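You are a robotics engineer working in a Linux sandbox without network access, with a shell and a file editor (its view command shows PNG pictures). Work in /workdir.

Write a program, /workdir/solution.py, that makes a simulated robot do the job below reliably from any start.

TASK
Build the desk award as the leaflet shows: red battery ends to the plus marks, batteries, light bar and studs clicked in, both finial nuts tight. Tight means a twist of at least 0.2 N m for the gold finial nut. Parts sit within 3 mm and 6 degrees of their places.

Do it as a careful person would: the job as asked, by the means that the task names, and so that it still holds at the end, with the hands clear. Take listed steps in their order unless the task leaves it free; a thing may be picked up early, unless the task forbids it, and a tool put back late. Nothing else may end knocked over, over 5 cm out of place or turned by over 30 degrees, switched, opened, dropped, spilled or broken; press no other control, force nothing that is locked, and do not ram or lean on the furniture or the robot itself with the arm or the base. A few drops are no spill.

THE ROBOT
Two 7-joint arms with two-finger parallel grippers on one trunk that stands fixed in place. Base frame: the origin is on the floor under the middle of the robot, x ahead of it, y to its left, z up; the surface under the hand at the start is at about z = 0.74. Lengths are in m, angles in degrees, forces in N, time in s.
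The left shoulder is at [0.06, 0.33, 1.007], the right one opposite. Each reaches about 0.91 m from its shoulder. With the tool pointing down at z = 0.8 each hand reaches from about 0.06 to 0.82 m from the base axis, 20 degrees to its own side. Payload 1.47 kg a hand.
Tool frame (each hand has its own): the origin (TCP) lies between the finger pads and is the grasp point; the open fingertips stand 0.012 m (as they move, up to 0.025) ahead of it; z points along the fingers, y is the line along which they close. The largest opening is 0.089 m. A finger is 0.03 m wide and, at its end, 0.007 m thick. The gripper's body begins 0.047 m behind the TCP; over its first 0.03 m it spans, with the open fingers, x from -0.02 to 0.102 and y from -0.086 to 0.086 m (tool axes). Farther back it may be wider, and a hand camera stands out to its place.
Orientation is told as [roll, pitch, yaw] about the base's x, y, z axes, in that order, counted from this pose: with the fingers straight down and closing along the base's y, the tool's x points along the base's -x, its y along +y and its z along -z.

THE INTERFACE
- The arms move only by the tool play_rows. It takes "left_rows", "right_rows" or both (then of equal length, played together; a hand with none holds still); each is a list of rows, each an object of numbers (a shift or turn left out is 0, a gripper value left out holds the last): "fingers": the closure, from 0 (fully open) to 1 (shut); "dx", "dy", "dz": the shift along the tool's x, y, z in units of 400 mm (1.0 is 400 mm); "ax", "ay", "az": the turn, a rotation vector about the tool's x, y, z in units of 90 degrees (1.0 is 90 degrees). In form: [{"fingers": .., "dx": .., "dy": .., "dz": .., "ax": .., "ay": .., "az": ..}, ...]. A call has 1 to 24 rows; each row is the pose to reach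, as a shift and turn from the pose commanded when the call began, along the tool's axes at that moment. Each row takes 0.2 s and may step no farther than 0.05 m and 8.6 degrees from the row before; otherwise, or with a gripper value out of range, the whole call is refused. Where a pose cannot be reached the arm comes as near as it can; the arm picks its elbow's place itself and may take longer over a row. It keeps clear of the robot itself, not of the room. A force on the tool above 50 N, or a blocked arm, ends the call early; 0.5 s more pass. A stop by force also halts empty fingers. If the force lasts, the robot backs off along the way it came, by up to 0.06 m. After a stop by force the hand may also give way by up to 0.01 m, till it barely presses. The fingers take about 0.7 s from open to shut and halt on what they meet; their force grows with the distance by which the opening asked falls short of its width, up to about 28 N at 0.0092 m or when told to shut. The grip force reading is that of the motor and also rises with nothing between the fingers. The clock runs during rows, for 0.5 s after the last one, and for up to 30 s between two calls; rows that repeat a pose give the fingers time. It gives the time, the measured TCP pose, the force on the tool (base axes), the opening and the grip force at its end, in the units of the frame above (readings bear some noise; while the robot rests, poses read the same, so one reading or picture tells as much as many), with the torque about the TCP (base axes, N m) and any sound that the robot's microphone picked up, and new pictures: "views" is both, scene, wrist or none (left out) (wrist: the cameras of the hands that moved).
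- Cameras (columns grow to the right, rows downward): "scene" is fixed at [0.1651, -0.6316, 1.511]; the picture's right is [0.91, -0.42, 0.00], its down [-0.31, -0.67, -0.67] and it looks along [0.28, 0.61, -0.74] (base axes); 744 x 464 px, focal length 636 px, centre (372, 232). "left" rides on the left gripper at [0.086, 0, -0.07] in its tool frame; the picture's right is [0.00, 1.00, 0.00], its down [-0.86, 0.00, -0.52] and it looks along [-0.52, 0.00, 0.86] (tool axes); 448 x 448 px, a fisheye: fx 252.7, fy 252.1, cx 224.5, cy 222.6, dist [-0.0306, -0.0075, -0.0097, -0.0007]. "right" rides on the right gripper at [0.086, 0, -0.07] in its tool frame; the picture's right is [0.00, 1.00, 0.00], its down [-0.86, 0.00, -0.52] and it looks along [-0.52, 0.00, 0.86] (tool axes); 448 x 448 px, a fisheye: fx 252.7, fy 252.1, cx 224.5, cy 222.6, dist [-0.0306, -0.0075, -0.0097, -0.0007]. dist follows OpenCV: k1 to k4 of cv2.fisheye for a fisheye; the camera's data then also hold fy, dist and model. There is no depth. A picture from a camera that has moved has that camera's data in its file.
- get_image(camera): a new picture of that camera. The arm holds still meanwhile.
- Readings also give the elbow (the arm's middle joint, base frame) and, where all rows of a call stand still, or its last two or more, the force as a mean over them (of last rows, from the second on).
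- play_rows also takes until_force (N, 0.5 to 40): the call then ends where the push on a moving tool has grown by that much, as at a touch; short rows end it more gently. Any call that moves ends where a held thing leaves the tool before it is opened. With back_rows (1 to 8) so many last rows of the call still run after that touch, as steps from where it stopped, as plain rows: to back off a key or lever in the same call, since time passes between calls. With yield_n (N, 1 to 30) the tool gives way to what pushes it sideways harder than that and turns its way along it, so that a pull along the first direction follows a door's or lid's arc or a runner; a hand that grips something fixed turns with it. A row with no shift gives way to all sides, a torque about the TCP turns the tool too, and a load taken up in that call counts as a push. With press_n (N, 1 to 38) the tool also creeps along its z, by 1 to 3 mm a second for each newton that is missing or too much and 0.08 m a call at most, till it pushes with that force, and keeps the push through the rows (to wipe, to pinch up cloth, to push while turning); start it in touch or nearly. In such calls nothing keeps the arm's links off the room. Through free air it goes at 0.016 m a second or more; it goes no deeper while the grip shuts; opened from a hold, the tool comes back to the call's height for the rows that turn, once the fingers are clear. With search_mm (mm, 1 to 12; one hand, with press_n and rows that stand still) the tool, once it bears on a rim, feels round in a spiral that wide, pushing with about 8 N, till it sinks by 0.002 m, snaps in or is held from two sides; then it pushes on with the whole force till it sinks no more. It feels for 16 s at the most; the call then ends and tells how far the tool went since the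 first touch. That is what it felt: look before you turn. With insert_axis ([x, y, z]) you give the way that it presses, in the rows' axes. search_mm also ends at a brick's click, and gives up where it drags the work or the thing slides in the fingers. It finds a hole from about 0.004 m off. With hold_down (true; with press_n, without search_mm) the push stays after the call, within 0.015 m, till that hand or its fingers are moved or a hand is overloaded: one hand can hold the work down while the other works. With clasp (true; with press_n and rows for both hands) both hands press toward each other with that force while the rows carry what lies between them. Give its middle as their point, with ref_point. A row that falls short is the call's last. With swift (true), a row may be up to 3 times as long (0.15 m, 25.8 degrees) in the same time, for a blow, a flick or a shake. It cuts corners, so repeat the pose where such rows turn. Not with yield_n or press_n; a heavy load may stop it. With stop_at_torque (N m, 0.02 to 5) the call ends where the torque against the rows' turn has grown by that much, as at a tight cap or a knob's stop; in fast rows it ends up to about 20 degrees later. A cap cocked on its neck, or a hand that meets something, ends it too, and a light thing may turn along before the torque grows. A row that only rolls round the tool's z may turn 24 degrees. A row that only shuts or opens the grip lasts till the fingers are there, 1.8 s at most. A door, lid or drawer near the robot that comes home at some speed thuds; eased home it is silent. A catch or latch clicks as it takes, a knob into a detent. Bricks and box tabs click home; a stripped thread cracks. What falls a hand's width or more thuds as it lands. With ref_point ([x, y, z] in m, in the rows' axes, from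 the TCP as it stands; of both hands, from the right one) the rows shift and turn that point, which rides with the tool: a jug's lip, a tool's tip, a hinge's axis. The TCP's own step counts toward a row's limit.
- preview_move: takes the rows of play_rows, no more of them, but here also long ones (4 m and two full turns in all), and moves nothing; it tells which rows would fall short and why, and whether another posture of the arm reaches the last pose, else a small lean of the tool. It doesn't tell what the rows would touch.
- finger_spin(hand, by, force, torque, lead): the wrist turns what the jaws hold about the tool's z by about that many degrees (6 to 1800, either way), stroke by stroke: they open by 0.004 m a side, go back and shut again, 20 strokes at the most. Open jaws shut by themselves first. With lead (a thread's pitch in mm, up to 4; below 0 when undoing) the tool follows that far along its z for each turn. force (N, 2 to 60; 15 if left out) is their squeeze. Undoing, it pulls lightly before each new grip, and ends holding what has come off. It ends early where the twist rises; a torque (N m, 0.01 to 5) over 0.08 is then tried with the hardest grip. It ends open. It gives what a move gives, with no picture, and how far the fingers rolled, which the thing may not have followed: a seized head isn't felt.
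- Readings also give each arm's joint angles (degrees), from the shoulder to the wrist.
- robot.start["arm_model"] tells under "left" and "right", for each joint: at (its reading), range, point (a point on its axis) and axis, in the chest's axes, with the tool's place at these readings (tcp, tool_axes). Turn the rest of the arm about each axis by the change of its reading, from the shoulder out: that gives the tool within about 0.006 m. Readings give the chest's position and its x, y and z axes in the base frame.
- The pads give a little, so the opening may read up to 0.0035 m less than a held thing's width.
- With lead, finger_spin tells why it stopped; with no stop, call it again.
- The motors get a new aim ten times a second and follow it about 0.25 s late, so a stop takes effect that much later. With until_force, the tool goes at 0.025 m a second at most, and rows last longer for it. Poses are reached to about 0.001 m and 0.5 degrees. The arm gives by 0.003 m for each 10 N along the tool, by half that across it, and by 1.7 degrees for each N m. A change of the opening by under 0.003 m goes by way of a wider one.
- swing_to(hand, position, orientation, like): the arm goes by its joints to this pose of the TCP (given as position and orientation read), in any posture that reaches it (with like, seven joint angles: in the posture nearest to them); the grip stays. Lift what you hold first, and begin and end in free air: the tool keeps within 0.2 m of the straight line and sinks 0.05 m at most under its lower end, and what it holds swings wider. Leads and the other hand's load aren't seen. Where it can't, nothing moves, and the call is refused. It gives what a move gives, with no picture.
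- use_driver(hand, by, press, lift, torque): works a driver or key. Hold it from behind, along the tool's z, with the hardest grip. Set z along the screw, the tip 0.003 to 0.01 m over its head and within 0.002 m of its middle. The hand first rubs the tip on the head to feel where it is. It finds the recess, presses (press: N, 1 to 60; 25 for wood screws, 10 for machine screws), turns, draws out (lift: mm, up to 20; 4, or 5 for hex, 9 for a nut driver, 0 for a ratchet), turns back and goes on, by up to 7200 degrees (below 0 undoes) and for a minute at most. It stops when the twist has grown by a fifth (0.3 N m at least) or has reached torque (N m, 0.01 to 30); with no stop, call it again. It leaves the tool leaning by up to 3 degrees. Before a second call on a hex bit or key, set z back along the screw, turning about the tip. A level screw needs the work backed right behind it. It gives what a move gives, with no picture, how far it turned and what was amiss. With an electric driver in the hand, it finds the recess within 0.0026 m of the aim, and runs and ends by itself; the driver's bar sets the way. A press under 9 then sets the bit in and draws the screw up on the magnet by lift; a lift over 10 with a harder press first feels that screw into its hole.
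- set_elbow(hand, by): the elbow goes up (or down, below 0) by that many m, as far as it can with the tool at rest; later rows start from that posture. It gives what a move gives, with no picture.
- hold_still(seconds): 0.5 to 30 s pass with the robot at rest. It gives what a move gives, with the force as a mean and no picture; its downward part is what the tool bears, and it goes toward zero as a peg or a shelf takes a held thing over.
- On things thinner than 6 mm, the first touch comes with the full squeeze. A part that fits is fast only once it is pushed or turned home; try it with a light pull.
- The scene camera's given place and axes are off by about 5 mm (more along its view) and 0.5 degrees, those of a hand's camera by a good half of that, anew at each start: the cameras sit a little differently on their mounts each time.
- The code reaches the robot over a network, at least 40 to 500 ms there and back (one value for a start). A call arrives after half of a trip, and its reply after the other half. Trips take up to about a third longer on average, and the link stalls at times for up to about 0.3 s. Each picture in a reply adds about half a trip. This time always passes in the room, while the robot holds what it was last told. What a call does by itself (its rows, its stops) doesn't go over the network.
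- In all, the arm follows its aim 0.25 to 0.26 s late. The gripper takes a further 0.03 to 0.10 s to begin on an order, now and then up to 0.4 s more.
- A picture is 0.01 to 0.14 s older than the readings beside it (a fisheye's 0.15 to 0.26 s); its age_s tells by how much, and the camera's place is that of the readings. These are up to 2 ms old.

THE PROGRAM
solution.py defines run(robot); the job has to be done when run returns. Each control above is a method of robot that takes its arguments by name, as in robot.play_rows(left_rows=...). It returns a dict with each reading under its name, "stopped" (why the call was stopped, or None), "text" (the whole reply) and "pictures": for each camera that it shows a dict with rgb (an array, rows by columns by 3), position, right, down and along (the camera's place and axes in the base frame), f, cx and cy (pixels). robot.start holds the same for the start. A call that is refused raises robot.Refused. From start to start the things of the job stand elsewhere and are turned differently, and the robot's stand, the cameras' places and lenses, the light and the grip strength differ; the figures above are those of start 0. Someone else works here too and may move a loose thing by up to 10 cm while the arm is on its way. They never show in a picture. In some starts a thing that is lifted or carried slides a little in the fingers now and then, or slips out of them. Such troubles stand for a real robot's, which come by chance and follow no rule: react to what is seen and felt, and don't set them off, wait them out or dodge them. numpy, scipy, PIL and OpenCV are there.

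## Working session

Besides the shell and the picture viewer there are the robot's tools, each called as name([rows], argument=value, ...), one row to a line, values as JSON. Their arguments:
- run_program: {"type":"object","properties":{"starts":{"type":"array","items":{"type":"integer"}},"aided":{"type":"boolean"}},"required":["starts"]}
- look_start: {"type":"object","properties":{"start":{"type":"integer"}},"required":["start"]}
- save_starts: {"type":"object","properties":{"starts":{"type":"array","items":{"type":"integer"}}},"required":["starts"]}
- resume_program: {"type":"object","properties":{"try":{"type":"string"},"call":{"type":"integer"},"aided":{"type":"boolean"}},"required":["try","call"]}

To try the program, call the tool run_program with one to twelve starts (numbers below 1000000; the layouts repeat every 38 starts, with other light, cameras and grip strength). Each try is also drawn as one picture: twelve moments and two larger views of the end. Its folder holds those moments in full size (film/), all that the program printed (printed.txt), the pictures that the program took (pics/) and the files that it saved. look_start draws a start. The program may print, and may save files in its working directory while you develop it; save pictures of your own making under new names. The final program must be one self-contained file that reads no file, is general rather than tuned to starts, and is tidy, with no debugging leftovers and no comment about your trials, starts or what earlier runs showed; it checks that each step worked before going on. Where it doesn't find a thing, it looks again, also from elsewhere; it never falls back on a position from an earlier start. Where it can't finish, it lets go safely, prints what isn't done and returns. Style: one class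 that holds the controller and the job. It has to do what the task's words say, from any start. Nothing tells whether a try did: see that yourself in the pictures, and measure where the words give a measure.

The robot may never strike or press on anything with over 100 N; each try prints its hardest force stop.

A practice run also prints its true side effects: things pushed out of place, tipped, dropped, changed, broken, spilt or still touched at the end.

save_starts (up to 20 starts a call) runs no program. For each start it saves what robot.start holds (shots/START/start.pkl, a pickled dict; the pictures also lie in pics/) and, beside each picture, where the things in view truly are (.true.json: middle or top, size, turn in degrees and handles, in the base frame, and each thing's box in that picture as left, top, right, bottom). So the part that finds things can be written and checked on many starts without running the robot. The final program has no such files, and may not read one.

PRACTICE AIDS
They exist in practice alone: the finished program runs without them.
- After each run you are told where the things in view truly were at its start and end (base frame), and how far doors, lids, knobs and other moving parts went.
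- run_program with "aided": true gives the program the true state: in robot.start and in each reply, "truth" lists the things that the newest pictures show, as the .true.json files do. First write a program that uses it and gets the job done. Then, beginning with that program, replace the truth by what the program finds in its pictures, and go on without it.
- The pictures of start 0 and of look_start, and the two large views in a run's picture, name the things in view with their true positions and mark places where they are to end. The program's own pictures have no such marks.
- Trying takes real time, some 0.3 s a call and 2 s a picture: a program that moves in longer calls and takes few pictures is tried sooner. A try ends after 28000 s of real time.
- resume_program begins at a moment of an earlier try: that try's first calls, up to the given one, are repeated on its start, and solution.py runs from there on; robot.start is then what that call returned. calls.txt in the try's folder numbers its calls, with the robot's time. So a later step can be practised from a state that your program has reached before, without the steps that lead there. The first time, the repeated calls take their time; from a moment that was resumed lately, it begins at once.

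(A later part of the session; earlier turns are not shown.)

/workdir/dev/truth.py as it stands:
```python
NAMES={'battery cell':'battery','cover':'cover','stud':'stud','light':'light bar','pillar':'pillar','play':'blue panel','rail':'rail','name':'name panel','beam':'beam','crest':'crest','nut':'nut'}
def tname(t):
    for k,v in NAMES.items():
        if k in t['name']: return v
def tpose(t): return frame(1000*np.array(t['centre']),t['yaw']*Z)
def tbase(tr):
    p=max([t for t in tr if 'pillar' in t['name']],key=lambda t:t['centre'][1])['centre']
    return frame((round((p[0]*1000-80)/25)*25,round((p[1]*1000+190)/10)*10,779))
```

```bash
cd /workdir; cat src/c_plan.py src/d_look.py src/e_see.py
```

```text
    # ------------------------------------------------------------ planning

    def ground(self, points):
        """The height of the table, the mat or the base under the points."""
        x, y = (points[..., k] - self.base.pose[k, 3] for k in (0, 1))
        on_mat = (x > MAT[0][0]) & (x < MAT[0][1]) & (y > MAT[1][0]) & (y < MAT[1][1])
        return np.where((np.abs(x) < 56) & (np.abs(y) < 111), BASE_TOP, np.where(on_mat, MAT_TOP, TABLE_TOP))

    def relief(self, left_out=None):
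        """Height maps of the bench (1 mm cells, in tenths of a mm), with all things grown by each of the margins."""
        layers = np.empty((len(MARGINS), *MAP_SIZE), np.uint16)
        if self.base.pose is None:
            layers[:, :560], layers[:, 560:] = 9400, 10200
            return layers

        def paint(heights, corners, height):
            cells = (corners[:, :2] - MAP_CORNER)[:, ::-1]
            cv2.fillConvexPoly(heights, cv2.convexHull(np.round(8 * cells).astype(np.int32)), int(10 * height), shift=3)

        def patch(xs, ys):
            return carry(self.base.pose, [(x, y, 0) for x in xs for y in ys])

        floor, heights = np.full(MAP_SIZE, 10 * TABLE_TOP, np.uint16), np.zeros(MAP_SIZE, np.uint16)
        paint(floor, patch(*MAT), MAT_TOP)
        for x in range(0, LEAFLET.run, 3):
            paint(heights, patch((LEAFLET.foot + x, LEAFLET.foot + LEAFLET.run + 30), LEAFLET.ys),
                  MAT_TOP + (x + 3) * LEAFLET.rise / LEAFLET.run)
        paint(heights, carry(self.base.pose, self.base.solid.blocks[0].corners), BASE_TOP)
        paint(heights, patch(around(-26, 62), (-100, 100)), BASE_TOP - 21)
        blocks = [carry(self.base.pose, block.corners) for block in self.tray.blocks + self.base.solid.blocks[2:]]
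        blocks += [carry(thing.pose, block.corners) for thing in self.loose + self.placed if thing is not left_out
                   for block in thing.solid.blocks]
        for corners in sorted(blocks, key=lambda corners: corners[:, 2].max()):
            paint(heights, corners, corners[:, 2].max())
        for layer, margin in zip(layers, MARGINS):
            grown = cv2.dilate(heights, np.ones((2 * margin - 1,) * 2, np.uint8))
            layer[:] = cv2.max(cv2.add(grown, 10 * int(margin) - 5), cv2.add(floor, 8 if margin < 10 else 140))
        return layers

    @staticmethod
    def list_grips(kind):
        """Every tool pose, in the part's frame, with which the part can be held."""
        grips = []
        for way in kind.pinches:
            down = -Z if abs(way.axis[2]) < 0.5 else Y
            for angle in list(range(-180, 180, 15)) + [-8, 8]:
                approach = carry(frame(turn=angle * way.axis), down)
                askew = abs((angle + 45) % 90 - 45)
                for closing in (way.axis, -way.axis):
                    turned = np.eye(4)
                    turned[:3, :3] = np.stack([np.cross(closing, approach), closing, approach], 1)
                    grips += [
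                        (moved(turned, spot + turned[:3, :3] @ (aside, 0, bite - tip_reach(way.width))), way.width,
                         way.fitting and abs(angle) <= kind.tilts and not (aside and kind.centred),
                         0.3 * i + 0.9 * k + abs(aside) / (10 if askew > 10 else 5) + askew / 45)
                        for i, spot in enumerate(way.spots) for k, bite in enumerate(way.bites) if bite > 1.2 or askew < 10
                        for aside in (0, -7, 7, -11, 11)]
        poses, widths, fitting, costs = map(np.array, zip(*grips))
        return SimpleNamespace(poses=poses, widths=widths, fitting=fitting, costs=costs)

    @staticmethod
    def strain(hand, tools):
        """How awkward these tool poses are for an arm; infinite where it cannot take them."""
        along = tools[..., :3, 2]
        flange = tools[..., :3, 3] - 247 * along - SHOULDER[hand]
        forearm = flange - 200 * Z
        ahead = unit(forearm - np.sum(forearm * along, -1, keepdims=True) * along)
        reach = length(flange - 76 * ahead)
        twist = np.degrees(np.arccos(np.clip(np.sum(ahead * tools[..., :3, 0], -1), -1, 1)))
        bend = np.sum(unit(forearm) * along, -1)
        across = length(flange[..., :2] + (0, 2 * SHOULDER[hand][1]))
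        cost = ((np.maximum(twist - 90, 0) / 30) ** 2 + twist / 400 + np.maximum(reach - 610, 0) / 15
                + np.maximum(170 - reach, 0) / 25 + np.maximum(bend - 0.85, 0) * 30 + np.maximum(290 - across, 0) / 20
                + np.maximum(-SIDE[hand] * tools[..., 1, 3] - 50, 0) / 100)
        return np.where((reach > 641) | (reach < 100) | (twist > 138) | (flange[..., 0] < 40) | (across < 220), np.inf, cost)

    @staticmethod
    def crowding(stop, tool, width):
        """The cost of the nearest obstacle as the hand comes and goes at a stop, and the opening to use there."""
        best = (np.inf, None)
        for penalty, spare in ((0, 18), (0.7, 12), (2, 7)) if stop.kind == 'take' else ((0, 9), (0.7, 5)):
            opening = min(round(width + spare), round(WIDEST))
            points = carry(tool, hand_points(opening, round(width)))
            clear = leeway(stop.relief[:3], points) > 0
            if clear[0] and stop.kind != 'fit' and slant(-tool[:3, 2]) > 5:
                clear &= leeway(stop.relief[:3], np.vstack([points - back * tool[:3, 2] for back in (20, 45)])) > 0
            best = min(best, (penalty + (np.inf, 3, 0.8, 0)[clear.sum()], opening), key=lambda option: option[0])
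            if best[0] <= penalty + 0.7:
                break
        return best

    @staticmethod
    def stop(poses, relief, kind, costs=0, allowed=True, above=45):
        """A place to 'take' a part, 'rest' it, 'offer' it to the other hand or 'fit' it: its poses there and what stands near."""
        return SimpleNamespace(poses=np.array(poses), relief=relief, kind=kind, costs=costs, allowed=allowed, above=above)

    def rough_costs(self, hand, stop, grips, widths):
        """The least that each grip can cost with each pose of a stop."""
        tilt = slant(-np.einsum('sij,gj->gsi', stop.poses[:, :3, :3], grips[:, :3, 2]))
        cost = np.full(tilt.shape, np.inf)
        for width in np.unique(widths):
            pairs = np.argwhere((tilt < 66) & (widths == width)[:, None])
            for first in range(0, len(pairs), 2000):
                g, s = pairs[first:first + 2000].T
                tools = stop.poses[s] @ grips[g]
                strain = np.maximum(self.strain(hand, tools), self.strain(hand, moved(tools, stop.above * Z)))
                near = np.flatnonzero(np.isfinite(strain))
                points = carry(tools[near], hand_points(round(width + 5), round(width), True))
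                near = near[leeway(stop.relief[:1], points)[0] > 0]
                cost[g[near], s[near]] = strain[near] + (tilt[g[near], s[near]] / (18 if stop.kind == 'fit' else 28)) ** 2
        return cost + stop.costs

    def choose(self, hand, part, stops, limit=30):
        """The cheapest grip that works at all the stops, with the part's pose and the opening at each, or None."""
        grips = self.grips[part.name]
        usable, costs = np.flatnonzero((grips.fitting | (stops[-1].kind != 'fit')) & stops[-1].allowed), []
        for stop in stops:
            cost = self.rough_costs(hand, stop, grips.poses[usable], grips.widths[usable])
            kept = np.isfinite(cost).any(1)
            usable, costs = usable[kept], [each[kept] for each in costs + [cost]]
        own = (grips.costs + self.blame.get((hand, part.name), 0))[usable]
        hopes, best, patience = own + sum(cost.min(1) for cost in costs), None, 300
        for g in np.argsort(hopes):
            if hopes[g] > limit or patience <= 0:
                break
            patience -= 12 if best else 1
            plan = SimpleNamespace(hand=hand, part=part, stops=stops, grip=grips.poses[usable[g]], cost=own[g],
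                                   width=grips.widths[usable[g]], poses=[], openings=[], which=[])
            if gap(hand_boxes(plan.width + 2), plan.grip, part.solid.cloud) < 0.3:
                continue
            for stop, cost in zip(stops, costs):
                least, opening, which = np.inf, None, 0
                for s in np.argsort(cost[g])[:12]:
                    if cost[g, s] < least - 0.3 and plan.cost < limit:
                        extra, width = self.crowding(stop, stop.poses[s] @ plan.grip, plan.width)
                        if cost[g, s] + extra < least:
                            least, opening, which = cost[g, s] + extra, width, s
                plan.cost += least
                plan.poses.append(stop.poses[which])
                plan.openings.append(opening)
                plan.which.append(which)
            if plan.cost < limit:
                best, limit = plan, plan.cost - 0.2
        return best

    def source(self, part, relief, pose=None):
        """The stop where a part lies; where room is short, a long part may be gripped a little askew."""
        pose, alike = part.pose if pose is None else pose, self.kit[part.name].alike
        rolls = (0, -8, 8) if len(alike) < 3 else (0,)
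        poses = [pose @ twin @ frame(turn=roll * X) for twin in alike for roll in rolls]
        return self.stop(poses, relief, 'take', np.tile(np.abs(rolls) / 2, len(alike)))

    def twin_nearest(self, part, pose, target):
        """Of the poses in which a part looks as it does in this one, the nearest to the target."""
        return min((pose @ twin for twin in self.kit[part.name].alike), key=lambda twin: length(turn_of(inverse(twin) @ target)))

    def seat(self, step, relief):
        """The stop at a part's place in the award."""
        kind = self.kit[step[0]]
        poses = [self.goal(step) @ twin @ frame(turn=roll * X) for twin in kind.alike for roll in kind.rolls]
        return self.stop(poses, relief, 'fit', above=self.entry(step) + 14)

    def goal(self, step):
        return self.base.pose @ frame(step[1], step[2] * Z)

    def entry(self, step):
        """How far above its place a part first meets what guides it there."""
        bottom = step[1][2] + self.kit[step[0]].solid.bounds[0, 2]
        mouth = {'battery': -3, 'cover': 0, 'stud': 18, 'light bar': 0, 'pillar': 137, 'beam': 137, 'crest': 129, 'nut': 137}
        return mouth.get(step[0], 115) - bottom

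    def resting_poses(self, part, turned, relief):
        """Poses in which the part, turned so, can be set down on free and level spots between the arms."""
        room = 2 * cv2.distanceTransform((relief[0, ::2, ::2] < 10 * MAT_TOP + 15).astype(np.uint8), cv2.DIST_L2, 5)
        spots = np.array([(x, y, 0.0) for x in range(250, 600, 14) for y in range(-420, 421, 14)])
        poses = []
        for yaw in range(0, 360, 30):
            turn = frame(turn=yaw * Z) @ turned
            corners = carry(turn, part.solid.corners)
            places = spots[:, None] + carry(turn, part.solid.skin[::len(part.solid.skin) // 40])
            cells = ((places[..., :2] - MAP_CORNER) / 2).astype(int)
            space = room[cells[..., 0], cells[..., 1]].min(1)
            rim = spots[:, None] + [corners.min(0) - 10, corners.max(0) + 10]
            heights = self.ground(rim)
            inward = rim[:, 0, 0] - self.base.pose[0, 3] - MAT[0][0]
            good = (heights[:, 0] == heights[:, 1]) & (space > 14) & (inward > 0)
            merit = np.minimum(space, 50) + np.minimum(inward, 60) / 4 - np.abs(spots[:, 1]) / 12 - np.abs(spots[:, 0] - 350) / 15
            for _ in range(4):
                if good.any():
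                    best = np.flatnonzero(good)[merit[good].argmax()]
                    poses.append(moved(turn, spots[best] + (heights[best, 0] - corners[:, 2].min()) * Z))
                    good &= length(spots - spots[best]) > 90
        return np.array(poses).reshape(-1, 4, 4)

    def rest(self, part, relief, turns, costs):
        """The stop for setting a part down turned in one of these ways, each at its cost."""
        poses = [self.resting_poses(part, turn, relief) for turn in turns]
        return self.stop(np.vstack(poses), relief, 'rest', np.repeat(costs, list(map(len, poses))).astype(float))

    def plan_relay(self, step, part):
        """Plans that set the part down, to stand upright where one of the arms can then take it to its place."""
        relief, slack = self.relief(part), self.kit[part.name].rights_itself
        source, seat, plans = self.source(part, relief), self.seat(step, relief), []
        tilts = [0] + [slack] * bool(slack and slant(part.pose[:3, 2]) > 45)
        rest = self.rest(part, relief, [frame(turn=tilt * unit(X + 0.23 * Y)) for tilt in tilts], np.array(tilts) / 10)
        for second in HANDS:
            if not self.choose(second, part, [seat]):
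                continue
            handy = [tool_pose(spot + 80 * Z, bearing(spot - SHOULDER[second])) for spot in rest.poses[:, :3, 3]]
            for first in HANDS:
                stop = self.stop(rest.poses, relief, 'rest', rest.costs + self.strain(second, np.array(handy).reshape(-1, 4, 4)))
                for _ in range(4):
                    plan = self.choose(first, part, [source, stop])
                    onward = plan and self.choose(second, part, [self.source(part, relief, self.settled(part, plan.poses[1])), seat])
                    if onward:
                        plan.cost += onward.cost + 3
                        plans.append(plan)
                    if not plan or onward and onward.cost < 6:
                        break
                    stop = self.stop(stop.poses, relief, 'rest', np.where(np.arange(len(handy)) == plan.which[1], np.inf, stop.costs))
        return plans

    def settled(self, part, pose):
        """The pose after the part has dropped level on to the side that is nearly down."""
        axis = np.abs(pose[2, :3]).argmax()
        level = pose @ frame(turn=turn_between(np.eye(3)[axis] * np.sign(pose[2, axis]), pose[2, :3]))
        level[2, 3] = self.resting_height(part.solid, level)
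        return level

    def plan_turn(self, part):
        """Plans that lay a part which is upside down on its side, from where it can be set upright."""
        relief = self.relief(part)
        rest = self.rest(part, relief, [frame(turn=90 * axis) for axis in (X, Y, -X, -Y)], [0] * 4)
        return list(filter(None, [self.choose(hand, part, [self.source(part, relief), rest]) for hand in HANDS]))

    def plan_offer(self, part):
        """Plans that hold a long part out by one end, so that the other hand can take it a quarter turn further round."""
        grips, relief = self.grips[part.name].poses, self.relief(part)
        by_an_end = (np.abs(grips[:, 0, 3]) > 32) & (np.abs(grips[:, 0, 2]) < 0.2) & (grips[:, 2, 2] > -0.5)
        plans = []
        for hand in HANDS:
            poses = [frame(MEETING, SIDE[hand] * roll * X) @ twin for roll in (45, 135) for twin in half_turns(Z)]
            offer = self.stop(poses, relief, 'offer', np.array([3, 3, 9, 9]), by_an_end, 0)
            plans.append(self.choose(hand, part, [self.source(part, relief), offer]))
        return list(filter(None, plans))

    def plan_taking(self, offer):
        """A plan for the other hand to take an offered part by its free end and set it down, or None."""
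        grips, relief, pose = self.grips[offer.part.name].poses, self.relief(), offer.poses[1]
        turned = frame(turn=-45 * SIDE[offer.hand] * X) @ moved(pose, -pose[:3, 3])
        apart = (np.abs(grips[:, 0, 3] - offer.grip[0, 3]) > 62) & (grips[:, :3, 2] @ turned[2, :3] < -0.98)
        rests = self.resting_poses(offer.part, turned, relief)
        return self.choose(OTHER[offer.hand], offer.part, [self.stop([pose], relief, 'take', above=0),
                                                           self.stop(rests, relief, 'rest', allowed=apart)])

    def plan(self, step, parts):
        """How to go on with a step: fit one of the parts at once, or first set it down where that can be done."""
        plans = []
        for part in parts:
            relief = self.relief(part)
            stops = [self.source(part, relief), self.seat(step, relief)]
            plans += filter(None, [self.choose(hand, part, stops) for hand in HANDS])
        for part in parts:
            if min((plan.cost for plan in plans), default=np.inf) > 11:
                plans += self.plan_relay(step, part)
        for part in parts:
            if not plans and abs(part.pose[2, 0]) < 0.5 and part.pose[2, 2] < 0.7:
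                plans += self.plan_offer(part)
            if not plans and part.pose[2, 2] < -0.3:
                plans += self.plan_turn(part)
        return min(plans, key=lambda plan: plan.cost, default=None)

    # ------------------------------------------------------------ taking pictures

    def view_of(self, hand, reply):
        picture = reply['pictures'][hand]
        u, _, vt = np.linalg.svd(np.array([picture['right'], picture['down'], picture['along']], float).T)
        pose = frame(1000 * np.array(picture['position']))
        pose[:3, :3] = u @ vt
        rgb = np.array(picture['rgb'], np.uint8)
        view = SimpleNamespace(
            hand=hand, rgb=rgb, smooth=cv2.GaussianBlur(rgb.astype(np.float32), (0, 0), 0.6), odds=None, masks={},
            nominal=pose, tool=self.tool(hand), opening=self.opening(hand), focal=np.array([picture['f'], picture['fy']]),
            centre=np.array([picture['cx'], picture['cy']]) - 0.5, bend=np.array(picture['dist']))
        self.aim([view])
        return view

    def look(self, hand, pose=None, opening=None):
        """A picture of the hand's camera, from this tool pose or from where the hand stands."""
        if pose is None:
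            return self.view_of(hand, self.go(hand, [self.tool(hand)] * 2, views='wrist'))
        return self.view_of(hand, self.travel(hand, pose, opening, views='wrist'))

    @staticmethod
    def camera_at(position, heading, pitch=0):
        """The tool pose that has its camera at this place; at a pitch of 31 the camera looks straight down."""
        tool = tool_pose((0, 0, 0), heading) @ frame(turn=pitch * Y)
        return moved(tool, position - carry(tool, CAMERA))

    def raised(self, hand, tool, relief, opening=None):
        """The pose, lifted as far as it takes to keep hand and load well clear of everything."""
        return moved(tool, -min(0, leeway(relief[-1:], carry(tool, self.outline(hand, opening)))[0]) * Z)

    def survey_views(self, hand):
        self.use(hand)
        side = SIDE[hand]
        return [self.look(hand, self.camera_at(np.array([x, y * side, 1090]), heading * side, pitch), WIDEST)
                for x, y, heading, pitch in ((300, 470, 90, 5), (390, 400, 0, 10), (520, 380, 0, 22), (510, 130, 0, 22), (370, 130, 0, 15))]

    def base_views(self, hand):
        """Pictures of the base from three sides and two heights, which show how the camera sits on the hand."""
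        self.use(hand)
        middle, relief, views = self.base.pose[:3, 3], self.relief(), []
        outward = bearing(middle - SHOULDER[hand])
        for heading, height, back in ((outward - 105, 1030, 50), (0, 915, 20), (outward + 105, 1030, 50)):
            for nearer in range(0, 200, 20):
                place = middle + carry(frame(turn=heading * Z), back * X) - carry(frame(turn=outward * Z), nearer * X)
                tool = self.raised(hand, self.camera_at(np.array([*place[:2], height]), heading), relief)
                if self.strain(hand, tool) < 3:
                    views.append(self.look(hand, tool))
                    break
        return views

    def close_views(self, hand, tool, opening):
        """Two pictures of what lies at a tool pose: one from the side of the way in, one from just short of it."""
        relief = self.relief()
        hover = self.raised(hand, tool @ frame(-45 * Z), relief, opening)
        level = frame(turn=heading_and_lean(tool)[0] * Z)
        asides = [self.raised(hand, moved(hover, carry(level, shift)), relief, opening)
                  for shift in ((-50, 75, 15), (-50, -75, 15), (0, 85, 15), (0, -85, 15), (-70, 0, 10), (40, 50, 25), (40, -50, 25))]
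        aside = min(enumerate(asides), key=lambda pair: pair[0] / 4 + pair[1][2, 3] / 30 + self.strain(hand, pair[1]))[1]
        return [self.look(hand, pose, opening) for pose in (aside, hover)]


    def views_over(self, spot):
        """Pictures of a spot and its surroundings from three sides."""
        hand = HANDS[int(spot[1] < 0)]
        self.use(hand)
        relief, views = self.relief(), []
        for around_z in (0, 120, 240):
            place = np.clip(spot + carry(frame(turn=around_z * Z), 75 * X), (300, -560, 1010), (700, 560, 1010))
            outward = bearing(place - SHOULDER[hand])
            tools = [self.raised(hand, self.camera_at(place, outward + twist, 15), relief, WIDEST) for twist in (0, -50, 50)]
            tool = min(tools, key=lambda tool: self.strain(hand, tool) + carry(inverse(tool), spot)[0] / -100)
            if np.isfinite(self.strain(hand, tool)):
                views.append(self.look(hand, tool, WIDEST))
        return views

    # ------------------------------------------------------------ measuring

    def aim(self, views):
        for view in views:
            view.pose = view.nominal @ frame(*self.mount[view.hand].reshape(2, 3))

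    def scenery(self, left_out=None):
        if self.base.pose is None:
            return []
        fixed = [SimpleNamespace(name='fixture', solid=solid, pose=self.base.pose) for solid in (self.tray, self.leaflet)]
        return [thing for thing in [self.base] + fixed + self.placed + self.loose if thing is not left_out]

    @staticmethod
    def is_among(part, parts):
        return any(part is other for other in parts)

    def clues(self, views, solid, itself=None):
        """For each picture: its colour odds for a solid, less what other things account for, and how far off those are."""
        clues, own = [], list(set(solid.colours) - {STEEL})
        for view in views:
            if view.odds is None:
                view.odds = colour_odds(view, self.cast[view.hand])
            odds, depth = view.odds.copy(), np.full(view.odds.shape[1], FAR, np.uint16)
            odds[own] = np.maximum(odds[own], odds[own + [WHITE] * (GOLD in own)].max(0).clip(None, 0))
            kept = covered(view, itself)[0] if itself else []
            unclaimed = odds[:, kept]
            for thing in self.scenery(itself):
                key = id(thing.solid), thing.pose.tobytes()
                if key not in view.masks:
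                    view.masks[key] = covered(view, thing)
                pixels, distances = view.masks[key]
                depth[pixels] = np.minimum(depth[pixels], distances)
                passes_for_gold = thing.name == 'pillar' or thing.name == 'cover' and not self.is_among(thing, self.placed)
                for colour in set(own) & {*thing.solid.colours, *[GOLD] * passes_for_gold}:
                    odds[colour, pixels] = odds[colour, pixels].clip(None, 0)
            odds[:, kept] = unclaimed
            clues.append((view, odds, depth))
        return clues

    def fit_edges(self, thing, views, spread, reaches=(4, 3, 2, 1.5, 1.5), axes=np.eye(3), prior=None,
                  instead_of=None, mounts=False):
        """Moves a thing till its edges lie on those in the pictures, and returns the share of them that do.

        The spread tells how far it is likely to be off along and about the axes; with mounts, the cameras' seats are fitted too.
        """
        prior, others = thing.pose if prior is None else prior, self.scenery(instead_of or thing)
        thing.fit = thing.support = 0
        stiffness = np.diag(np.array([*spread, *[2, 2, 4, 0.2, 0.2, 0.2] * 2] if mounts else spread, float) ** -2)
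        for number, reach in enumerate(reaches):
            if number % 2 == 0:
                shown = [visible_edges(view, thing, others) for view in views]
            rows, misses, weights = [], [], []
            for view, edges in zip(views, shown):
                if len(edges) > 4:
                    points, slope, miss, weight = edge_matches(view, thing, edges, reach)
                    levers = [np.hstack([slope @ turn, np.radians(np.cross(points - pivot, slope)) @ turn])
                              for turn, pivot in ((axes, thing.pose[:3, 3]), (view.pose[:3, :3], view.pose[:3, 3]))]
                    rows.append(np.hstack([levers[0]] + [-levers[1] * (hand == view.hand) for hand in HANDS if mounts]))
                    misses.append(miss)
                    weights.append(weight)
            if not rows:
                return 0.0
            rows, misses, weights = np.vstack(rows), np.hstack(misses), np.hstack(weights)
            pull = [(prior - thing.pose)[:3, 3] @ axes, turn_of(prior @ inverse(thing.pose)) @ axes]
            pull += [-self.mount[hand] for hand in HANDS if mounts]
            step = robust_step(rows, misses, weights / 8, 0.2 + reach / 4, stiffness, np.hstack(pull))
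            thing.pose = moved(frame(thing.pose[:3, 3], axes @ step[3:6]) @ moved(thing.pose, -thing.pose[:3, 3]), axes @ step[:3])
            if mounts:
                self.mount = {hand: self.mount[hand] + change for hand, change in zip(HANDS, step[6:].reshape(2, 6))}
                self.aim(views)
        found = weights * (np.abs(misses - rows @ step) < 0.9)
        thing.fit, thing.support = found.mean(), np.sum(found - 0.45)
        return thing.fit
```

```bash
cd /workdir; cat src/f_find.py; cat dev/mk.sh dev/rep.sh dev/step.sh; ls dev; ls; cat dev/ld.py
```

```text
    # ------------------------------------------------------------ finding things

    def climb(self, poses, merit, jolt, spreads):
        """Betters the best of the poses by ever smaller random jolts and returns the winner with its merit."""
        merits = merit(poses, 50)
        order = np.argsort(-merits)[:300]
        cells = np.column_stack([poses[order, :2, 3] / 30, np.abs(poses[order, 2, :3]) * 0.8, poses[order, :2, 0] * 1.4]).round()
        poses = poses[order[np.sort(np.unique(cells, axis=0, return_index=True)[1])]]
        for number, spread in enumerate(spreads):
            lines = poses[:max(1, round(14 * 0.68 ** number))]
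            brood = np.repeat(lines[:, None], 40 if number < 3 else 60, 1)
            brood[:, 1:] = jolt(brood[:, 1:].reshape(-1, 4, 4), spread).reshape(len(lines), -1, 4, 4)
            merits = merit(brood.reshape(-1, 4, 4), 60 + 25 * number).reshape(len(lines), -1)
            poses = brood[range(len(lines)), merits.argmax(1)][np.argsort(-merits.max(1))]
        return poses[0], merits.max()

    def jolted(self, poses, solid, spread, freedom):
        """The poses, shifted and turned at random along some of the free axes, their points moving by about the spread."""
        noise = self.random.normal(0, spread, (len(poses), 6)) * (self.random.random((len(poses), 6)) < freedom)
        axes = poses[:, :3, :3]
        levers = np.sqrt(np.sum(np.diff(solid.bounds, axis=0) ** 2 * (1 - axes ** 2), -1) / 8)
        jolted = moved(poses, noise[:, :3])
        jolted[:, :3, :3] = Rotation.from_rotvec(noise[:, 3:] / levers).as_matrix() @ axes
        return jolted

    def resting_height(self, solid, poses):
        """The height of the middle at which the solid, posed so, touches mat, table or base."""
        points = carry(poses, np.vstack([solid.corners, solid.edge[::len(solid.edge) // 50]]))
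        return poses[..., 2, 3] + (self.ground(points) - points[..., 2]).max(-1)

    def guesses(self, solid, clues, count, near):
        """Random resting poses of a solid that put it on pixels of its main colour."""
        colour = np.bincount(solid.colours).argmax()
        eyes, lines = [], []
        for view, odds, _ in clues:
            patches = np.uint8(odds[colour] > 50).reshape(len(view.rgb), -1)
            pixels = np.argwhere(cv2.erode(patches, np.ones((3, 3), np.uint8)))[:, ::-1]
            lines.append(sight_lines(view, pixels[::1 + len(pixels) // 2000]))
            eyes.append(np.tile(view.pose[:3, 3], (len(lines[-1]), 1)))
        eyes, lines = np.vstack(eyes), np.vstack(lines)
        hits = eyes + lines * (MAT_TOP + 15 - eyes[:, 2:]) / lines[:, 2:].clip(None, -0.3)
        useful = np.flatnonzero((lines[:, 2] < -0.3) & near(hits, 60))
        if len(useful) < 20:
            return np.zeros((0, 4, 4))
        _, cells, crowds = np.unique((hits[useful, :2] // 25) @ (1000, 1), return_inverse=True, return_counts=True)
        chances = np.minimum(1, 40 / crowds[cells])
        drawn = self.random.choice(useful, count, p=chances / chances.sum())
        sides = Rotation.from_rotvec(np.outer([0] * 5 + [90, -90, 180], X).tolist() + [90 * Y, -90 * Y], degrees=True)
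        turns = Rotation.from_rotvec(np.outer(self.random.uniform(0, 2 * np.pi, count), Z)) * sides[self.random.integers(0, 10, count)]
        poses = np.tile(np.eye(4), (count, 1, 1))
        poses[:, :3, :3] = turns.as_matrix()
        spots = turns.apply(solid.skin[self.random.choice(np.flatnonzero(solid.colours == colour), count)])
        heights = MAT_TOP - 2 - carry(poses, solid.corners)[..., 2].min(1) + spots[:, 2]
        poses[:, :3, 3] = eyes[drawn] + lines[drawn] * ((heights - eyes[drawn, 2]) / lines[drawn, 2])[:, None] - spots
        poses[:, 2, 3] = self.resting_height(solid, poses)
        return poses

    def search(self, name, views, old=None, decoy=None):
        """The likeliest place of a part in the pictures, anywhere or close to where it was known to be, or None."""
        solid = self.kit[name].solid
        clues = self.clues(views, solid, old)

        def near(points, slack=0):
            x, y = (points[..., k] - self.base.pose[k, 3] for k in (0, 1))
            on_bench = (x > -265) & (x < 300) & (y > -580) & (y < 460)
            if decoy:
                return on_bench & (length(points - decoy.pose[:3, 3]) > 50)
            return on_bench & (length((points - old.pose[:3, 3])[..., :2]) < 22 + slack) if old else on_bench

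        def merit(poses, points):
            lying = np.abs(poses[:, 2, :3]).argmax(1)
            lift = poses[:, 2, 3] - self.ground(poses[:, :3, 3]) - np.diff(solid.bounds, axis=0)[0, lying] / 2
            likely = np.exp(-0.015 * lift.clip(0)) * np.interp(poses[:, 2, 2], (-1, 0, 0.7), (0.8, 0.95, 1))
            backed, _, filled = np.sum(backing(solid, poses, clues, points), 1)
            return backed / np.sqrt(filled + 50) * np.where(backed > 0, likely, 1) - 1e3 * ~near(poses[:, :3, 3])

        def jolt(poses, spread):
            lift = (poses[:, 2, 3] - self.resting_height(solid, poses)) * self.random.integers(0, 2, len(poses))
            poses = self.jolted(poses, solid, spread, (0.7, 0.7, 0, 0.3, 0.3, 0.6))
            lift += self.random.normal(0, spread, len(poses)) * (self.random.random(len(poses)) < 0.15)
            poses[:, 2, 3] = self.resting_height(solid, poses) + lift.clip(0)
            return poses

        starts, poses = [old.pose] if old else [], self.guesses(solid, clues, 1500 if old else 4000, near)
        if len(poses):
            starts.append(self.climb(poses, merit, jolt, (7, 5, 4, 3, 2.5, 2, 1.5, 1.2, 1, 0.7))[0])
        trials = [trial for start in starts for trial in self.variants(name, start, views, old)]
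        if not trials:
            return None
        poses = np.array([trial.pose for trial in trials])
        backed, _, filled = backing(solid, poses, clues, 600)
        scores = 200 * backed.sum(0) / np.sqrt((filled.sum(0) + 10) * (filled.sum(0).max() + 10)) + 10 * poses[:, 2, 2]
        scores[0] += 22 * bool(old)
        best = np.argmax(scores + [trial.support for trial in trials])
        find = self.right_way_up(trials[best], views, old)
        find.merit, find.share = merit(poses[best, None], 400)[0], np.sort(backed[:, best] / (filled[:, best] + 10))[-2:].mean()
        return find

    def right_way_up(self, find, views, old):
        """Tells by its marks which way up a part lies; failing those it stands upright or has tipped off the mat's front edge."""
        kind, start = self.kit[find.name], find.pose
        if kind.flips:
            find.pose = max((start @ flip for flip in kind.flips),
                            key=lambda pose: self.marking(kind, pose, views) + 0.4 * pose[2, 2] ** 3 - 0.2 * pose[0, 2])
            if find.pose[:3, 2] @ start[:3, 2] < 0.9:
                self.fit_edges(find, views, find.spread, (2, 1.5), instead_of=old)
        return find

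    def marking(self, kind, pose, views):
        """Positive where a picture shows a part's marks as this pose has them, negative where all that face them don't."""
        verdicts = []
        for view, face in itertools.product(views, kind.marks):
            eye, points = view.pose[:3, 3], carry(pose, face.points.reshape(-1, 3)).reshape(face.points.shape)
            pixels = project(view, points)
            seen = in_picture(view, pixels).all(0) & ~hidden([own_hand(view)], points[0], eye)
            if unit(eye - pose[:3, 3]) @ pose[:3, :3] @ face.normal > 0.3 and seen.mean() > 0.5:
                blue = np.log(sample(view.smooth, pixels[:, seen])[..., 2] + 12)
                verdicts.append(face.weight * np.clip(np.median(blue[1:].min(0) - blue[0]) / face.contrast - 1, -1, 1))
        return max(verdicts, default=0)

    def variants(self, name, pose, views, old):
        """Fits of a part's edges from near a pose, set level if that fits as well, in each way that fills the same room."""
        def fitted(start, spread, reaches):
            trial = SimpleNamespace(name=name, solid=solid, pose=start, spread=spread)
            self.fit_edges(trial, views, spread, reaches, instead_of=old)
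            return trial

        solid = self.kit[name].solid
        views = [view for view in views if length(project(view, pose[:3, 3]) - view.centre) < 280]
        best = fitted(pose, (3, 3, 2, 6, 6, 6), (3, 2.5, 2, 1.5))
        level = self.settled(best, best.pose)
        corners = carry(level, solid.corners)
        apart = np.abs(corners - carry(best.pose, solid.corners))[:, 2].max()
        if apart < 10:
            flat = fitted(level, (3, 3, 0.15, 0.1, 0.1, 5), (4, 3, 2, 1.5))
            steady = corners[:, 2].min() < self.ground(level[:3, 3]) + 1
            if flat.fit > best.fit - steady * (0.3 if apart < 4 else 0.1):
                best = flat
        return [fitted(best.pose @ guise, best.spread, (2, 1.5)) for guise in self.kit[name].guises]

    def missing(self):
        """The kinds of part of which fewer are known than the award needs."""
        known = [part.name for part in self.loose + self.placed + [load for load in self.held.values() if load]]
        return [name for name in self.kit if known.count(name) < sum(step[0] == name for step in STEPS)]

    def gather(self, views):
        """Searches the pictures for the missing parts; where two claim the same spot, the better backed one gets it."""
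        finds, second_looks = {}, [False, True]
        while True:
            finds.update({name: self.search(name, views) for name in self.missing() if name not in finds})
            coloured = [find for find in finds.values() if find and find.share > 0.4]
            sound = [find for find in coloured if find.fit > 0.45]
            if sound:
                best = finds.pop(max(sound, key=lambda find: find.merit * find.fit).name)
                self.loose.append(best)
                room = carry(best.pose, best.solid.edge[::3])
                finds = {name: find for name, find in finds.items()
                         if not find or length(room[:, None] - carry(find.pose, find.solid.edge[::9])).min() > 12}
            elif coloured and second_looks:
                elsewhere = second_looks.pop(0)
                finds.update({find.name: self.search(find.name, views, decoy=find if elsewhere else None) for find in coloured})
            else:
                return

    def forget(self, part, spot=None):
        """Takes a part off the map; a spot tells where to look for it again."""
        self.loose = [other for other in self.loose if other is not part]
        self.spots += [] if spot is None else [spot.copy()]

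    def review(self, views, wanted=None):
        """Measures the wanted part, and any that the pictures contradict, anew, and looks for missing ones."""
        for part in sorted(self.loose, key=lambda part: part is not wanted):
            if part is not wanted:
                offsets = [length(project(view, part.pose[:3, 3]) - view.centre) for view in views]
                backed, told = self.colours_for(part, views[np.argmin(offsets)]) if min(offsets) < 200 else (0, 0)
                if told < 150 or backed > 0:
                    continue
            find = self.search(part.name, views, part)
            if find and find.share > -0.1 and find.fit > 0.3 and find.share + find.fit > 0.65:
                part.pose = find.pose
            else:
                self.forget(part, part.pose[:3, 3])
        self.gather(views)

    def colours_for(self, part, view):
        """The pixels of a picture that speak for a part less those against it, and all that tell anything."""
        return backing(part.solid, part.pose[None], self.clues([view], part.solid, part), 400)[:2, 0, 0]

    def shows(self, view, part):
        """Whether a picture's edges and colours bear out that a part is where it is thought to be."""
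        backed, told = self.colours_for(part, view)
        trial = SimpleNamespace(solid=part.solid, pose=part.pose)
        return self.fit_edges(trial, [view], FIRM, (3, 2, 1.5), instead_of=part) + 0.25 * backed / (told + 30) > 0.5

    def find_base(self, views):
        solid = self.base.solid
        clues = self.clues(views, solid)
        poses = np.array([frame((x, y, BASE_TOP)) for x in range(330, 700, 12) for y in range(-220, 260, 12)])
        self.base.pose = self.climb(
            poses, lambda poses, points: backing(solid, poses, clues, 2 * points)[0].sum(0),
            lambda poses, spread: self.jolted(poses, solid, spread, (1, 1, 0, 0, 0, 0.3)), (6, 4, 3, 2, 1.5, 1))[0]
        return self.fit_edges(self.base, views, (10, 10, 0.1, 0.01, 0.01, 2), (6, 5, 4, 3, 2, 1.5), mounts=True)
#!/bin/bash
# mk.sh [epilogue]  -> solution.py
cd /workdir
if [ -z "$1" ]; then cat src/[a-z]_*.py > solution.py
else (echo "import os; os.environ['OMP_NUM_THREADS']=os.environ['OPENBLAS_NUM_THREADS']='1'"; cat src/[a-y]_*.py dev/devbase.py dev/epi_$1.py; [ -n "$2" ] && echo "ONLY=$2") > solution.py; fi
python -m py_compile solution.py && wc -l solution.py
#!/bin/bash
# rep.sh run : one-screen report
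cd /workdir
for d in $(ls -d runs/$1_start* | sort -t t -k3 -n); do s=${d##*start}; echo "== $s (L$((s%38))) $(tail -1 $d/log.txt | cut -c1-80) | $(grep -v Setback $d/printed.txt | tail -1 | cut -c1-110)"
awk '/^STEP/{st=$2" "$3} /SETBACK|pop|thud|crack|MISSING|reach.*\(row|relay/{n++; if(n<='${2:-6}') print "   ["st"]" substr($0,1,130)} END{if(n>'${2:-6}') print "   ... "n" in all"}' $d/log.txt; done
#!/bin/bash
# step.sh run start name [lines]
awk -v n="$3" '/^STEP/{on=index($0,"STEP " n)==1} on' /workdir/runs/$1_start$2/log.txt | head -${4:-40} | cut -c1-${5:-170}
cam.py
devbase.py
ed.py
epi_data.py
epi_elb.py
epi_job.py
fit0.py
fitbase.py
ins.py
ld.py
mk.sh
mo.py
par.sh
pv.py
rep.sh
step.sh
t_cal.py
t_cal2.py
t_case.py
t_case2.py
t_close.py
t_col.py
t_dbg.py
t_dbg2.py
t_dim.py
t_face.py
t_find.py
t_fix.py
t_geom.py
t_lb.py
t_lb2.py
t_lb3.py
t_plan.py
t_plan2.py
t_refine.py
t_shown.py
t_train.py
truth.py
vw.py
vz.py
__pycache__
dev
pics
runs
shots
solution.py
src
start0
tmp
import os; os.environ['OMP_NUM_THREADS']=os.environ['OPENBLAS_NUM_THREADS']='1'
import pickle,glob,time,sys
_src=''.join(open(f).read() for f in sorted(glob.glob('/workdir/src/[a-y]_*.py')))
open('/tmp/_cat.py','w').write(_src)
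exec(compile(_src,'/tmp/_cat.py','exec')); exec(open('/workdir/dev/truth.py').read())
cv2.setNumThreads(1)
ALLT=pickle.load(open('/workdir/tmp/allt.pkl','rb'))
def rundir(st,run='*'): return sorted(d for d in glob.glob(f'/workdir/runs/{run}_start{st}') if os.path.exists(d+'/views.pkl'))[-1]
def load(st,run='01[0-2]',want=None):
    if run=='01[0-2]' and st in (38,39,41): run='009'
    f=open(rundir(st,run)+'/views.pkl','rb'); out=[]
    while True:
        try: d=pickle.load(f)
        except Exception: break
        if want and not want(d): continue
        d['rgb']=cv2.imdecode(d['rgb'],1); d['centre']=d['centre']-(0.5 if int(rundir(st,run).split('/')[-1][:3])<=12 else 0); out.append(SimpleNamespace(**d))
    return out
def sheet(ims,cols,path='/workdir/tmp/a.png'):
    ims=list(ims); ims+=[np.zeros_like(ims[0])]*(-len(ims)%cols)
    cv2.imwrite(path,np.vstack([np.hstack(ims[i:i+cols]) for i in range(0,len(ims),cols)])[...,::-1])
def label(im,t): return cv2.putText(np.ascontiguousarray(im),str(t),(3,13),0,.45,(0,255,255))
def prep(b,views):
    for v in views: v.smooth=cv2.GaussianBlur(v.rgb.astype(np.float32),(0,0),0.6); v.odds=None; v.masks={}
    for h in HANDS:
        U=[v for v in views if v.hand==h and v.tag=='survey'][:4]
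        if U: b.cast[h]=mat_tint(U)
    b.aim(views); return views
_B=None
def builder():
    global _B
    if _B is None: _B=AwardBuilder(SimpleNamespace(start={}))
    _B.loose,_B.placed=[],[]; _B.mount={h:np.zeros(6) for h in HANDS}; return _B
def crop(v,centre,half,zoom,things=(),others=(),b=None,gain=1.):
    c=np.clip(project(v,centre),half,447-half).round().astype(int)-half
    im=cv2.resize(np.clip(v.rgb[c[1]:c[1]+2*half,c[0]:c[0]+2*half]*gain,0,255).astype(np.uint8),None,fx=zoom,fy=zoom,interpolation=cv2.INTER_CUBIC)
    for t in things:
        s=visible_edges(v,t,[o for o in others if o is not t])
        for p in (project(v,carry(t.pose,t.solid.edge[s]))-c+.5)*zoom-.5: cv2.circle(im,tuple((p*4).round().astype(int)),4,(255,0,255),-1,shift=2)
    return im
CAL=pickle.load(open('/workdir/tmp/cal.pkl','rb')) if os.path.exists('/workdir/tmp/cal.pkl') else {}
def world(st,want=None):
    """builder with calibrated mounts and true things (index = allt index, light bar last), and the views"""
    b=builder(); V=load(st,want=want); b.base.pose,b.mount=CAL[st][0].copy(),dict(CAL[st][1]); prep(b,V)
    tr=list(ALLT[st%38]); lb=[t for v in V for t in v.truth or [] if 'light bar' in t['name']]
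    for t in tr+lb[:1]:
        n=tname(t); p=SimpleNamespace(name=n,solid=b.kit[n].solid,pose=tpose(t),t=t); b.loose.append(p)
        if t['tilt']>80: p.pose=p.pose@frame(turn=90*X)
    return b,V
def closeup(V,i,p):
    return [v for v in V if v.tag=='close %d'%i]
PAL=np.array([(0,255,0),(255,0,0),(0,80,255),(255,220,0),(255,0,255),(150,70,20),(0,255,255),(0,0,0),(0,0,0)],float)
def oddsim(o):
    return (np.einsum('cyx,ck->yxk',o.clip(0)/100.,PAL)+50*(o[:7]==0).all(0)[...,None]).clip(0,255).astype(np.uint8)
def pickles(path):
    f=open(path,'rb'); out=[]
    while True:
        try: out.append(pickle.load(f))
        except Exception: return out
_RUN={}
def moment(run,st,n):
    """builder in the state it had at view n of a job run, and that view"""
    d='/workdir/runs/%03d_start%d'%(run,st)
    if d not in _RUN: _RUN.clear(); _RUN[d]=pickles(d+'/views.pkl'),pickles(d+'/world.pkl')
    V,W=_RUN[d]; w=W[n]; b=builder(); last=W[-1]
    b.mount,b.cast,b.base.pose=dict(w['mount'] if w['base'] is not None else last['mount']),last['cast'],last['base'].copy() if w['base'] is None else w['base'].copy()
    mk=lambda n,p,**k:SimpleNamespace(name=n,solid=b.kit[n].solid,pose=p,**k)
    b.loose=[mk(*x) for x in w['loose']]; b.placed=[mk(*x,step=s) for x,s in zip(w['placed'],STEPS)]; b.spots=[]; b.blame={}
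    v=getview(b,n)
    b.held={h:x and mk(x[0],v.tool@x[1],grip=x[1],width=x[2]) for h,x in w['held'].items()}
    return b,v
def getview(b,n):
    d=dict(list(_RUN.values())[0][0][n]); d['rgb']=cv2.imdecode(d['rgb'],1); v=SimpleNamespace(**d)
    v.smooth=cv2.GaussianBlur(v.rgb.astype(np.float32),(0,0),0.6); v.odds=None; v.masks={}; b.aim([v]); return v
def oddsview(b,v):
    w=SimpleNamespace(**v.__dict__); w.rgb=oddsim(colour_odds(v,b.cast[v.hand]).reshape(9,448,448)); return w
```

```bash
cd /workdir; cat dev/devbase.py dev/epi_job.py dev/vw.py dev/ed.py
```

```text
import os, pickle, time, traceback
exec(open('/workdir/dev/truth.py').read())
LOG=open('log.txt','w')
def log(*a):
    LOG.write(' '.join(str(np.round(x,1).tolist()) if isinstance(x,(np.ndarray,np.floating,float)) else str(x) for x in a)+'\n'); LOG.flush()
class Dev(AwardBuilder):
    def __init__(s,robot):
        s.n=0; s.tag=''; s.nv=0; s.vf=open('views.pkl','wb'); s.truth=robot.start.get('truth')
        s.number=int(os.getcwd().split('start')[-1].split('_')[0])
        super().__init__(robot)
    def call(s,control,**k):
        s.n+=1
        r=super().call(control,**k)
        extra={a:v for a,v in r.items() if not a.startswith(('left_','right_','chest','left j','right j','stopped')) and a not in ('text','t','truth','pictures','taken','stops so far','head pan, tilt')}
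        if extra or r['stopped'] and 'as was asked' not in r['stopped']: log('   >>',s.n,control,(r['stopped'] or '')[:110],str(extra)[:260])
        return r
    def view_of(s,hand,reply):
        v=super().view_of(hand,reply); v.number=s.nv; s.nv+=1
        d={k:x for k,x in v.__dict__.items() if k not in('smooth','odds','masks')}; d.update(rgb=cv2.imencode('.png',v.rgb,[cv2.IMWRITE_PNG_COMPRESSION,1])[1],tag=s.tag,call=s.n,truth=reply.get('truth'),joints=s.state[hand+'_joint angles'],t=s.state['t'])
        v.truth=reply.get('truth')
        pickle.dump(d,s.vf); s.vf.flush()
        return v
def R(x,n=1): return str(np.round(np.array(x,float),n).tolist()).replace(' ','')
class Job(Dev):
    def true(s,name,pos):
        c=[t for t in s.truth or [] if tname(t)==name]
        if c:
            t=min(c,key=lambda t:length(1000*np.array(t['centre'])-pos)); return 1000*np.array(t['centre']),t
        return None,None
    def err(s,p,pose=None,axes=np.eye(3)):
        pose=p.pose if pose is None else pose
        c,t=s.true(p.name,pose[:3,3])
        return '' if t is None else 'err%s ty%d,%d'%(R((pose[:3,3]-c)@axes),t['yaw'],t['tilt'])
    def view_of(s,hand,reply):
        s.truth=reply.get('truth'); v=super().view_of(hand,reply)
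        pickle.dump(dict(n=v.number,mount=s.mount,cast=s.cast,base=s.base.pose,loose=[(p.name,p.pose) for p in s.loose],placed=[(p.name,p.pose) for p in s.placed],held={h:p and (p.name,p.grip,p.width) for h,p in s.held.items()}),s.wf); s.wf.flush()
        return v
    def T(s): return 't%d c%d v%d'%(s.state['t'],s.n,s.nv)
    def survey_views(s,h): s.tag='survey'; return super().survey_views(h)
    def base_views(s,h): s.tag='base'; return super().base_views(h)
    def views_over(s,spot): s.tag='over'; log('  over',R(spot,0),s.missing(),s.T()); return super().views_over(spot)
    def close_views(s,*a): s.tag='close'; return super().close_views(*a)
    def gather(s,views):
        n=len(s.loose); super().gather(views)
        for p in s.loose[n:]: log('  found',p.name,R(p.pose[:3,3],0),'y%d t%d s%.2f f%.2f'%(bearing(p.pose[:3,0]),slant(p.pose[:3,2]),p.share,p.fit))
        if s.missing(): log('  MISSING',s.missing())
    def search(s,name,views,old=None,decoy=None):
        f=super().search(name,views,old,decoy)
        if old: log('  re',name,*(('d'+R((f.pose-old.pose)[:3,3]),'y%d t%d s%.2f f%.2f'%(bearing(f.pose[:3,0]),slant(f.pose[:3,2]),f.share,f.fit),s.err(f)) if f else ('LOST',R(old.pose[:3,3],0))),'v%d'%s.nv)
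        return f
    def carry_out(s,step): log('STEP',step[0],step[1][1],s.T(),'cpu%d'%time.process_time()); return super().carry_out(step)
    def pick(s,p):
        s.tag='pick'
        log('  plan',p.hand,p.stops[1].kind.replace('rest','relay'),'%.1f'%p.cost,R(p.poses[0][:3,3],0),'>',R(p.poses[1][:3,3],0),'lean',R([slant(-(q@p.grip)[:3,2]) for q in p.poses],0),'head',R([heading_and_lean(q@p.grip)[0] for q in p.poses],0),'grip',R(p.grip[:3,3],0),p.openings)
        super().pick(p); log('  held w%.1f'%s.opening(p.hand),R((p.part.grip-inverse(p.grip))[:3,3]),s.T())
    def hand_over(s,o):
        s.tag='pass'; t=super().hand_over(o)
        log('  passed w%.1f'%s.opening(t.hand),R((t.part.grip-inverse(t.grip))[:3,3]),'>',R(t.poses[1][:3,3],0),'grip',R(t.grip[:3,3],0),s.T()); return t
    def reach_round(s,p):
        try: return super().reach_round(p)
        finally:
            d=carry(inverse(s.tool(p.hand)),(p.poses[0]@p.grip)[:3,3])
            if length(d)>1: log('  reach short',R(d),'F',R(s.state[p.hand+'_wrist_force'],0),'c%d'%s.n)
    def gauge(s,h,v):
        l=s.held[h]; g=l.grip; super().gauge(h,v); A=v.tool[:3,:3]
        log('  gauge',R([*(l.grip-g)[[0,2],3],turn_of(l.grip@inverse(g))[1]]),s.err(l,v.tool@g,A),'v%d'%v.number)
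    def hover(s,*a): s.tag='hover'; super().hover(*a); s.tag='in'
    def sink(s,h,pose,*a,**k):
        super().sink(h,pose,*a,**k); s.seat_=pose
        log('  sink',R((s.tool(h)@s.held[h].grip-pose)[:3,3]),'F',R(s.state[h+'_wrist_force'],0),'c%d'%s.n)
    def press(s,h,f,**k):
        r=super().press(h,f,**k)
        log('  press',f,k or '',R((s.tool(h)@s.held[h].grip-s.seat_)[:3,3]) if s.held[h] else R(s.tool(h)[:3,3]),'F',R(s.state[h+'_wrist_force'],0),'c%d'%s.n); return r
    def check(s,step,p,views,hh):
        try: super().check(step,p,views,hh)
        finally:
            c,t=s.true(p.name,p.pose[:3,3]); g=s.place_of(step,p)
            log('  check',R((p.pose-g)[:3,3]),R(turn_of(p.pose@inverse(g)),0),'f%.2f s%.2f'%(p.fit,(lambda b,t:b/(t+30))(*s.colours_for(p,views[-1]))),'' if t is None else 'TRUE%s y%d t%d'%(R(c-(s.base.pose@frame(step[1]))[:3,3]),t['yaw'],t['tilt']),'v%d'%s.nv)
    def note(s,step,e): log('  SETBACK',str(e)[:140],s.T())
    def call(s,control,**k):
        r=AwardBuilder.call(s,control,**k); s.n+=1; st=r['stopped'] or ''
        x=[str(r[a]) if a=='heard' else '%s=%s'%(a[:50],str(r[a])[:150]) for a in r if a in('heard','fingers rolled') or control!='set_elbow' and ('out of reach' in a or 'short' in a)]
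        if x or st and 'as was asked' not in st: log('   >>',s.n,st.split(';')[0][-70:],*x,*([R(s.tool(k['hand'])[:3,3]),s.state[k['hand']+'_orientation']] if control=='finger_spin' else []))
        return r
def run(robot):
    import gc
    if 'ONLY' in globals(): STEPS[:]=[STEPS[k] for k in ONLY]
    b=Job(robot); b.wf=open('world.pkl','wb')
    try: b.build()
    except Exception: log(traceback.format_exc()); raise
    log('END',len(b.placed),b.T(),'cpu%d'%time.process_time())
exec(open('/workdir/dev/ld.py').read())
# vw.py run "[(st,n,name or None),...]" cols half zoom
ims=[]; run=int(sys.argv[1]); cols,half,zoom=(int(sys.argv[3]),int(sys.argv[4]),float(sys.argv[5])) if len(sys.argv)>3 else (4,223,.85)
for st,n,name in eval(sys.argv[2]):
    b,v=moment(run,st,n); W=list(_RUN.values())[0][1]
    b2,_=moment(run,st,min(n+1,len(W)-1)); things=[p for p in b2.loose+b2.placed if p.name==name]+[p for p in [moment(run,st,n)[0].held[v.hand]] if p and p.name==name]
    things.sort(key=lambda p:length(project(v,p.pose[:3,3])-v.centre))
    c=things[0].pose[:3,3] if things and half<200 else carry(v.pose,(0,0,100))
    ims.append(label(crop(v,c,half,zoom,things[:1]),'%d v%d %s'%(st,n,v.tag)))
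sheet(ims,cols)
def sub(f,a,b,n=1):
    p=f if '/' in f else 'src/'+f
    s=open(p).read(); assert s.count(a)>=1,(f,a); assert n!=1 or s.count(a)==1,(f,a,s.count(a)); open(p,'w').write(s.replace(a,b))
def method(f,name,new):
    """replace a whole def (method or function) by new text"""
    import re
    p=f if '/' in f else 'src/'+f
    s=open(p).read(); m=re.search(r'^( *)(@staticmethod\n *)?def %s\('%name,s,re.M); assert m,(f,name)
    ind=len(m.group(1)); rest=s[m.end():]
    e=re.search(r'\n\n+(?= {0,%d}\S)'%ind,rest)
    end=m.end()+e.start()+1 if e else len(s)
    open(p,'w').write(s[:m.start()]+new.lstrip('\n').rstrip()+'\n'+s[end:] if new.strip() else s[:m.start()]+s[end:].lstrip('\n'))
```

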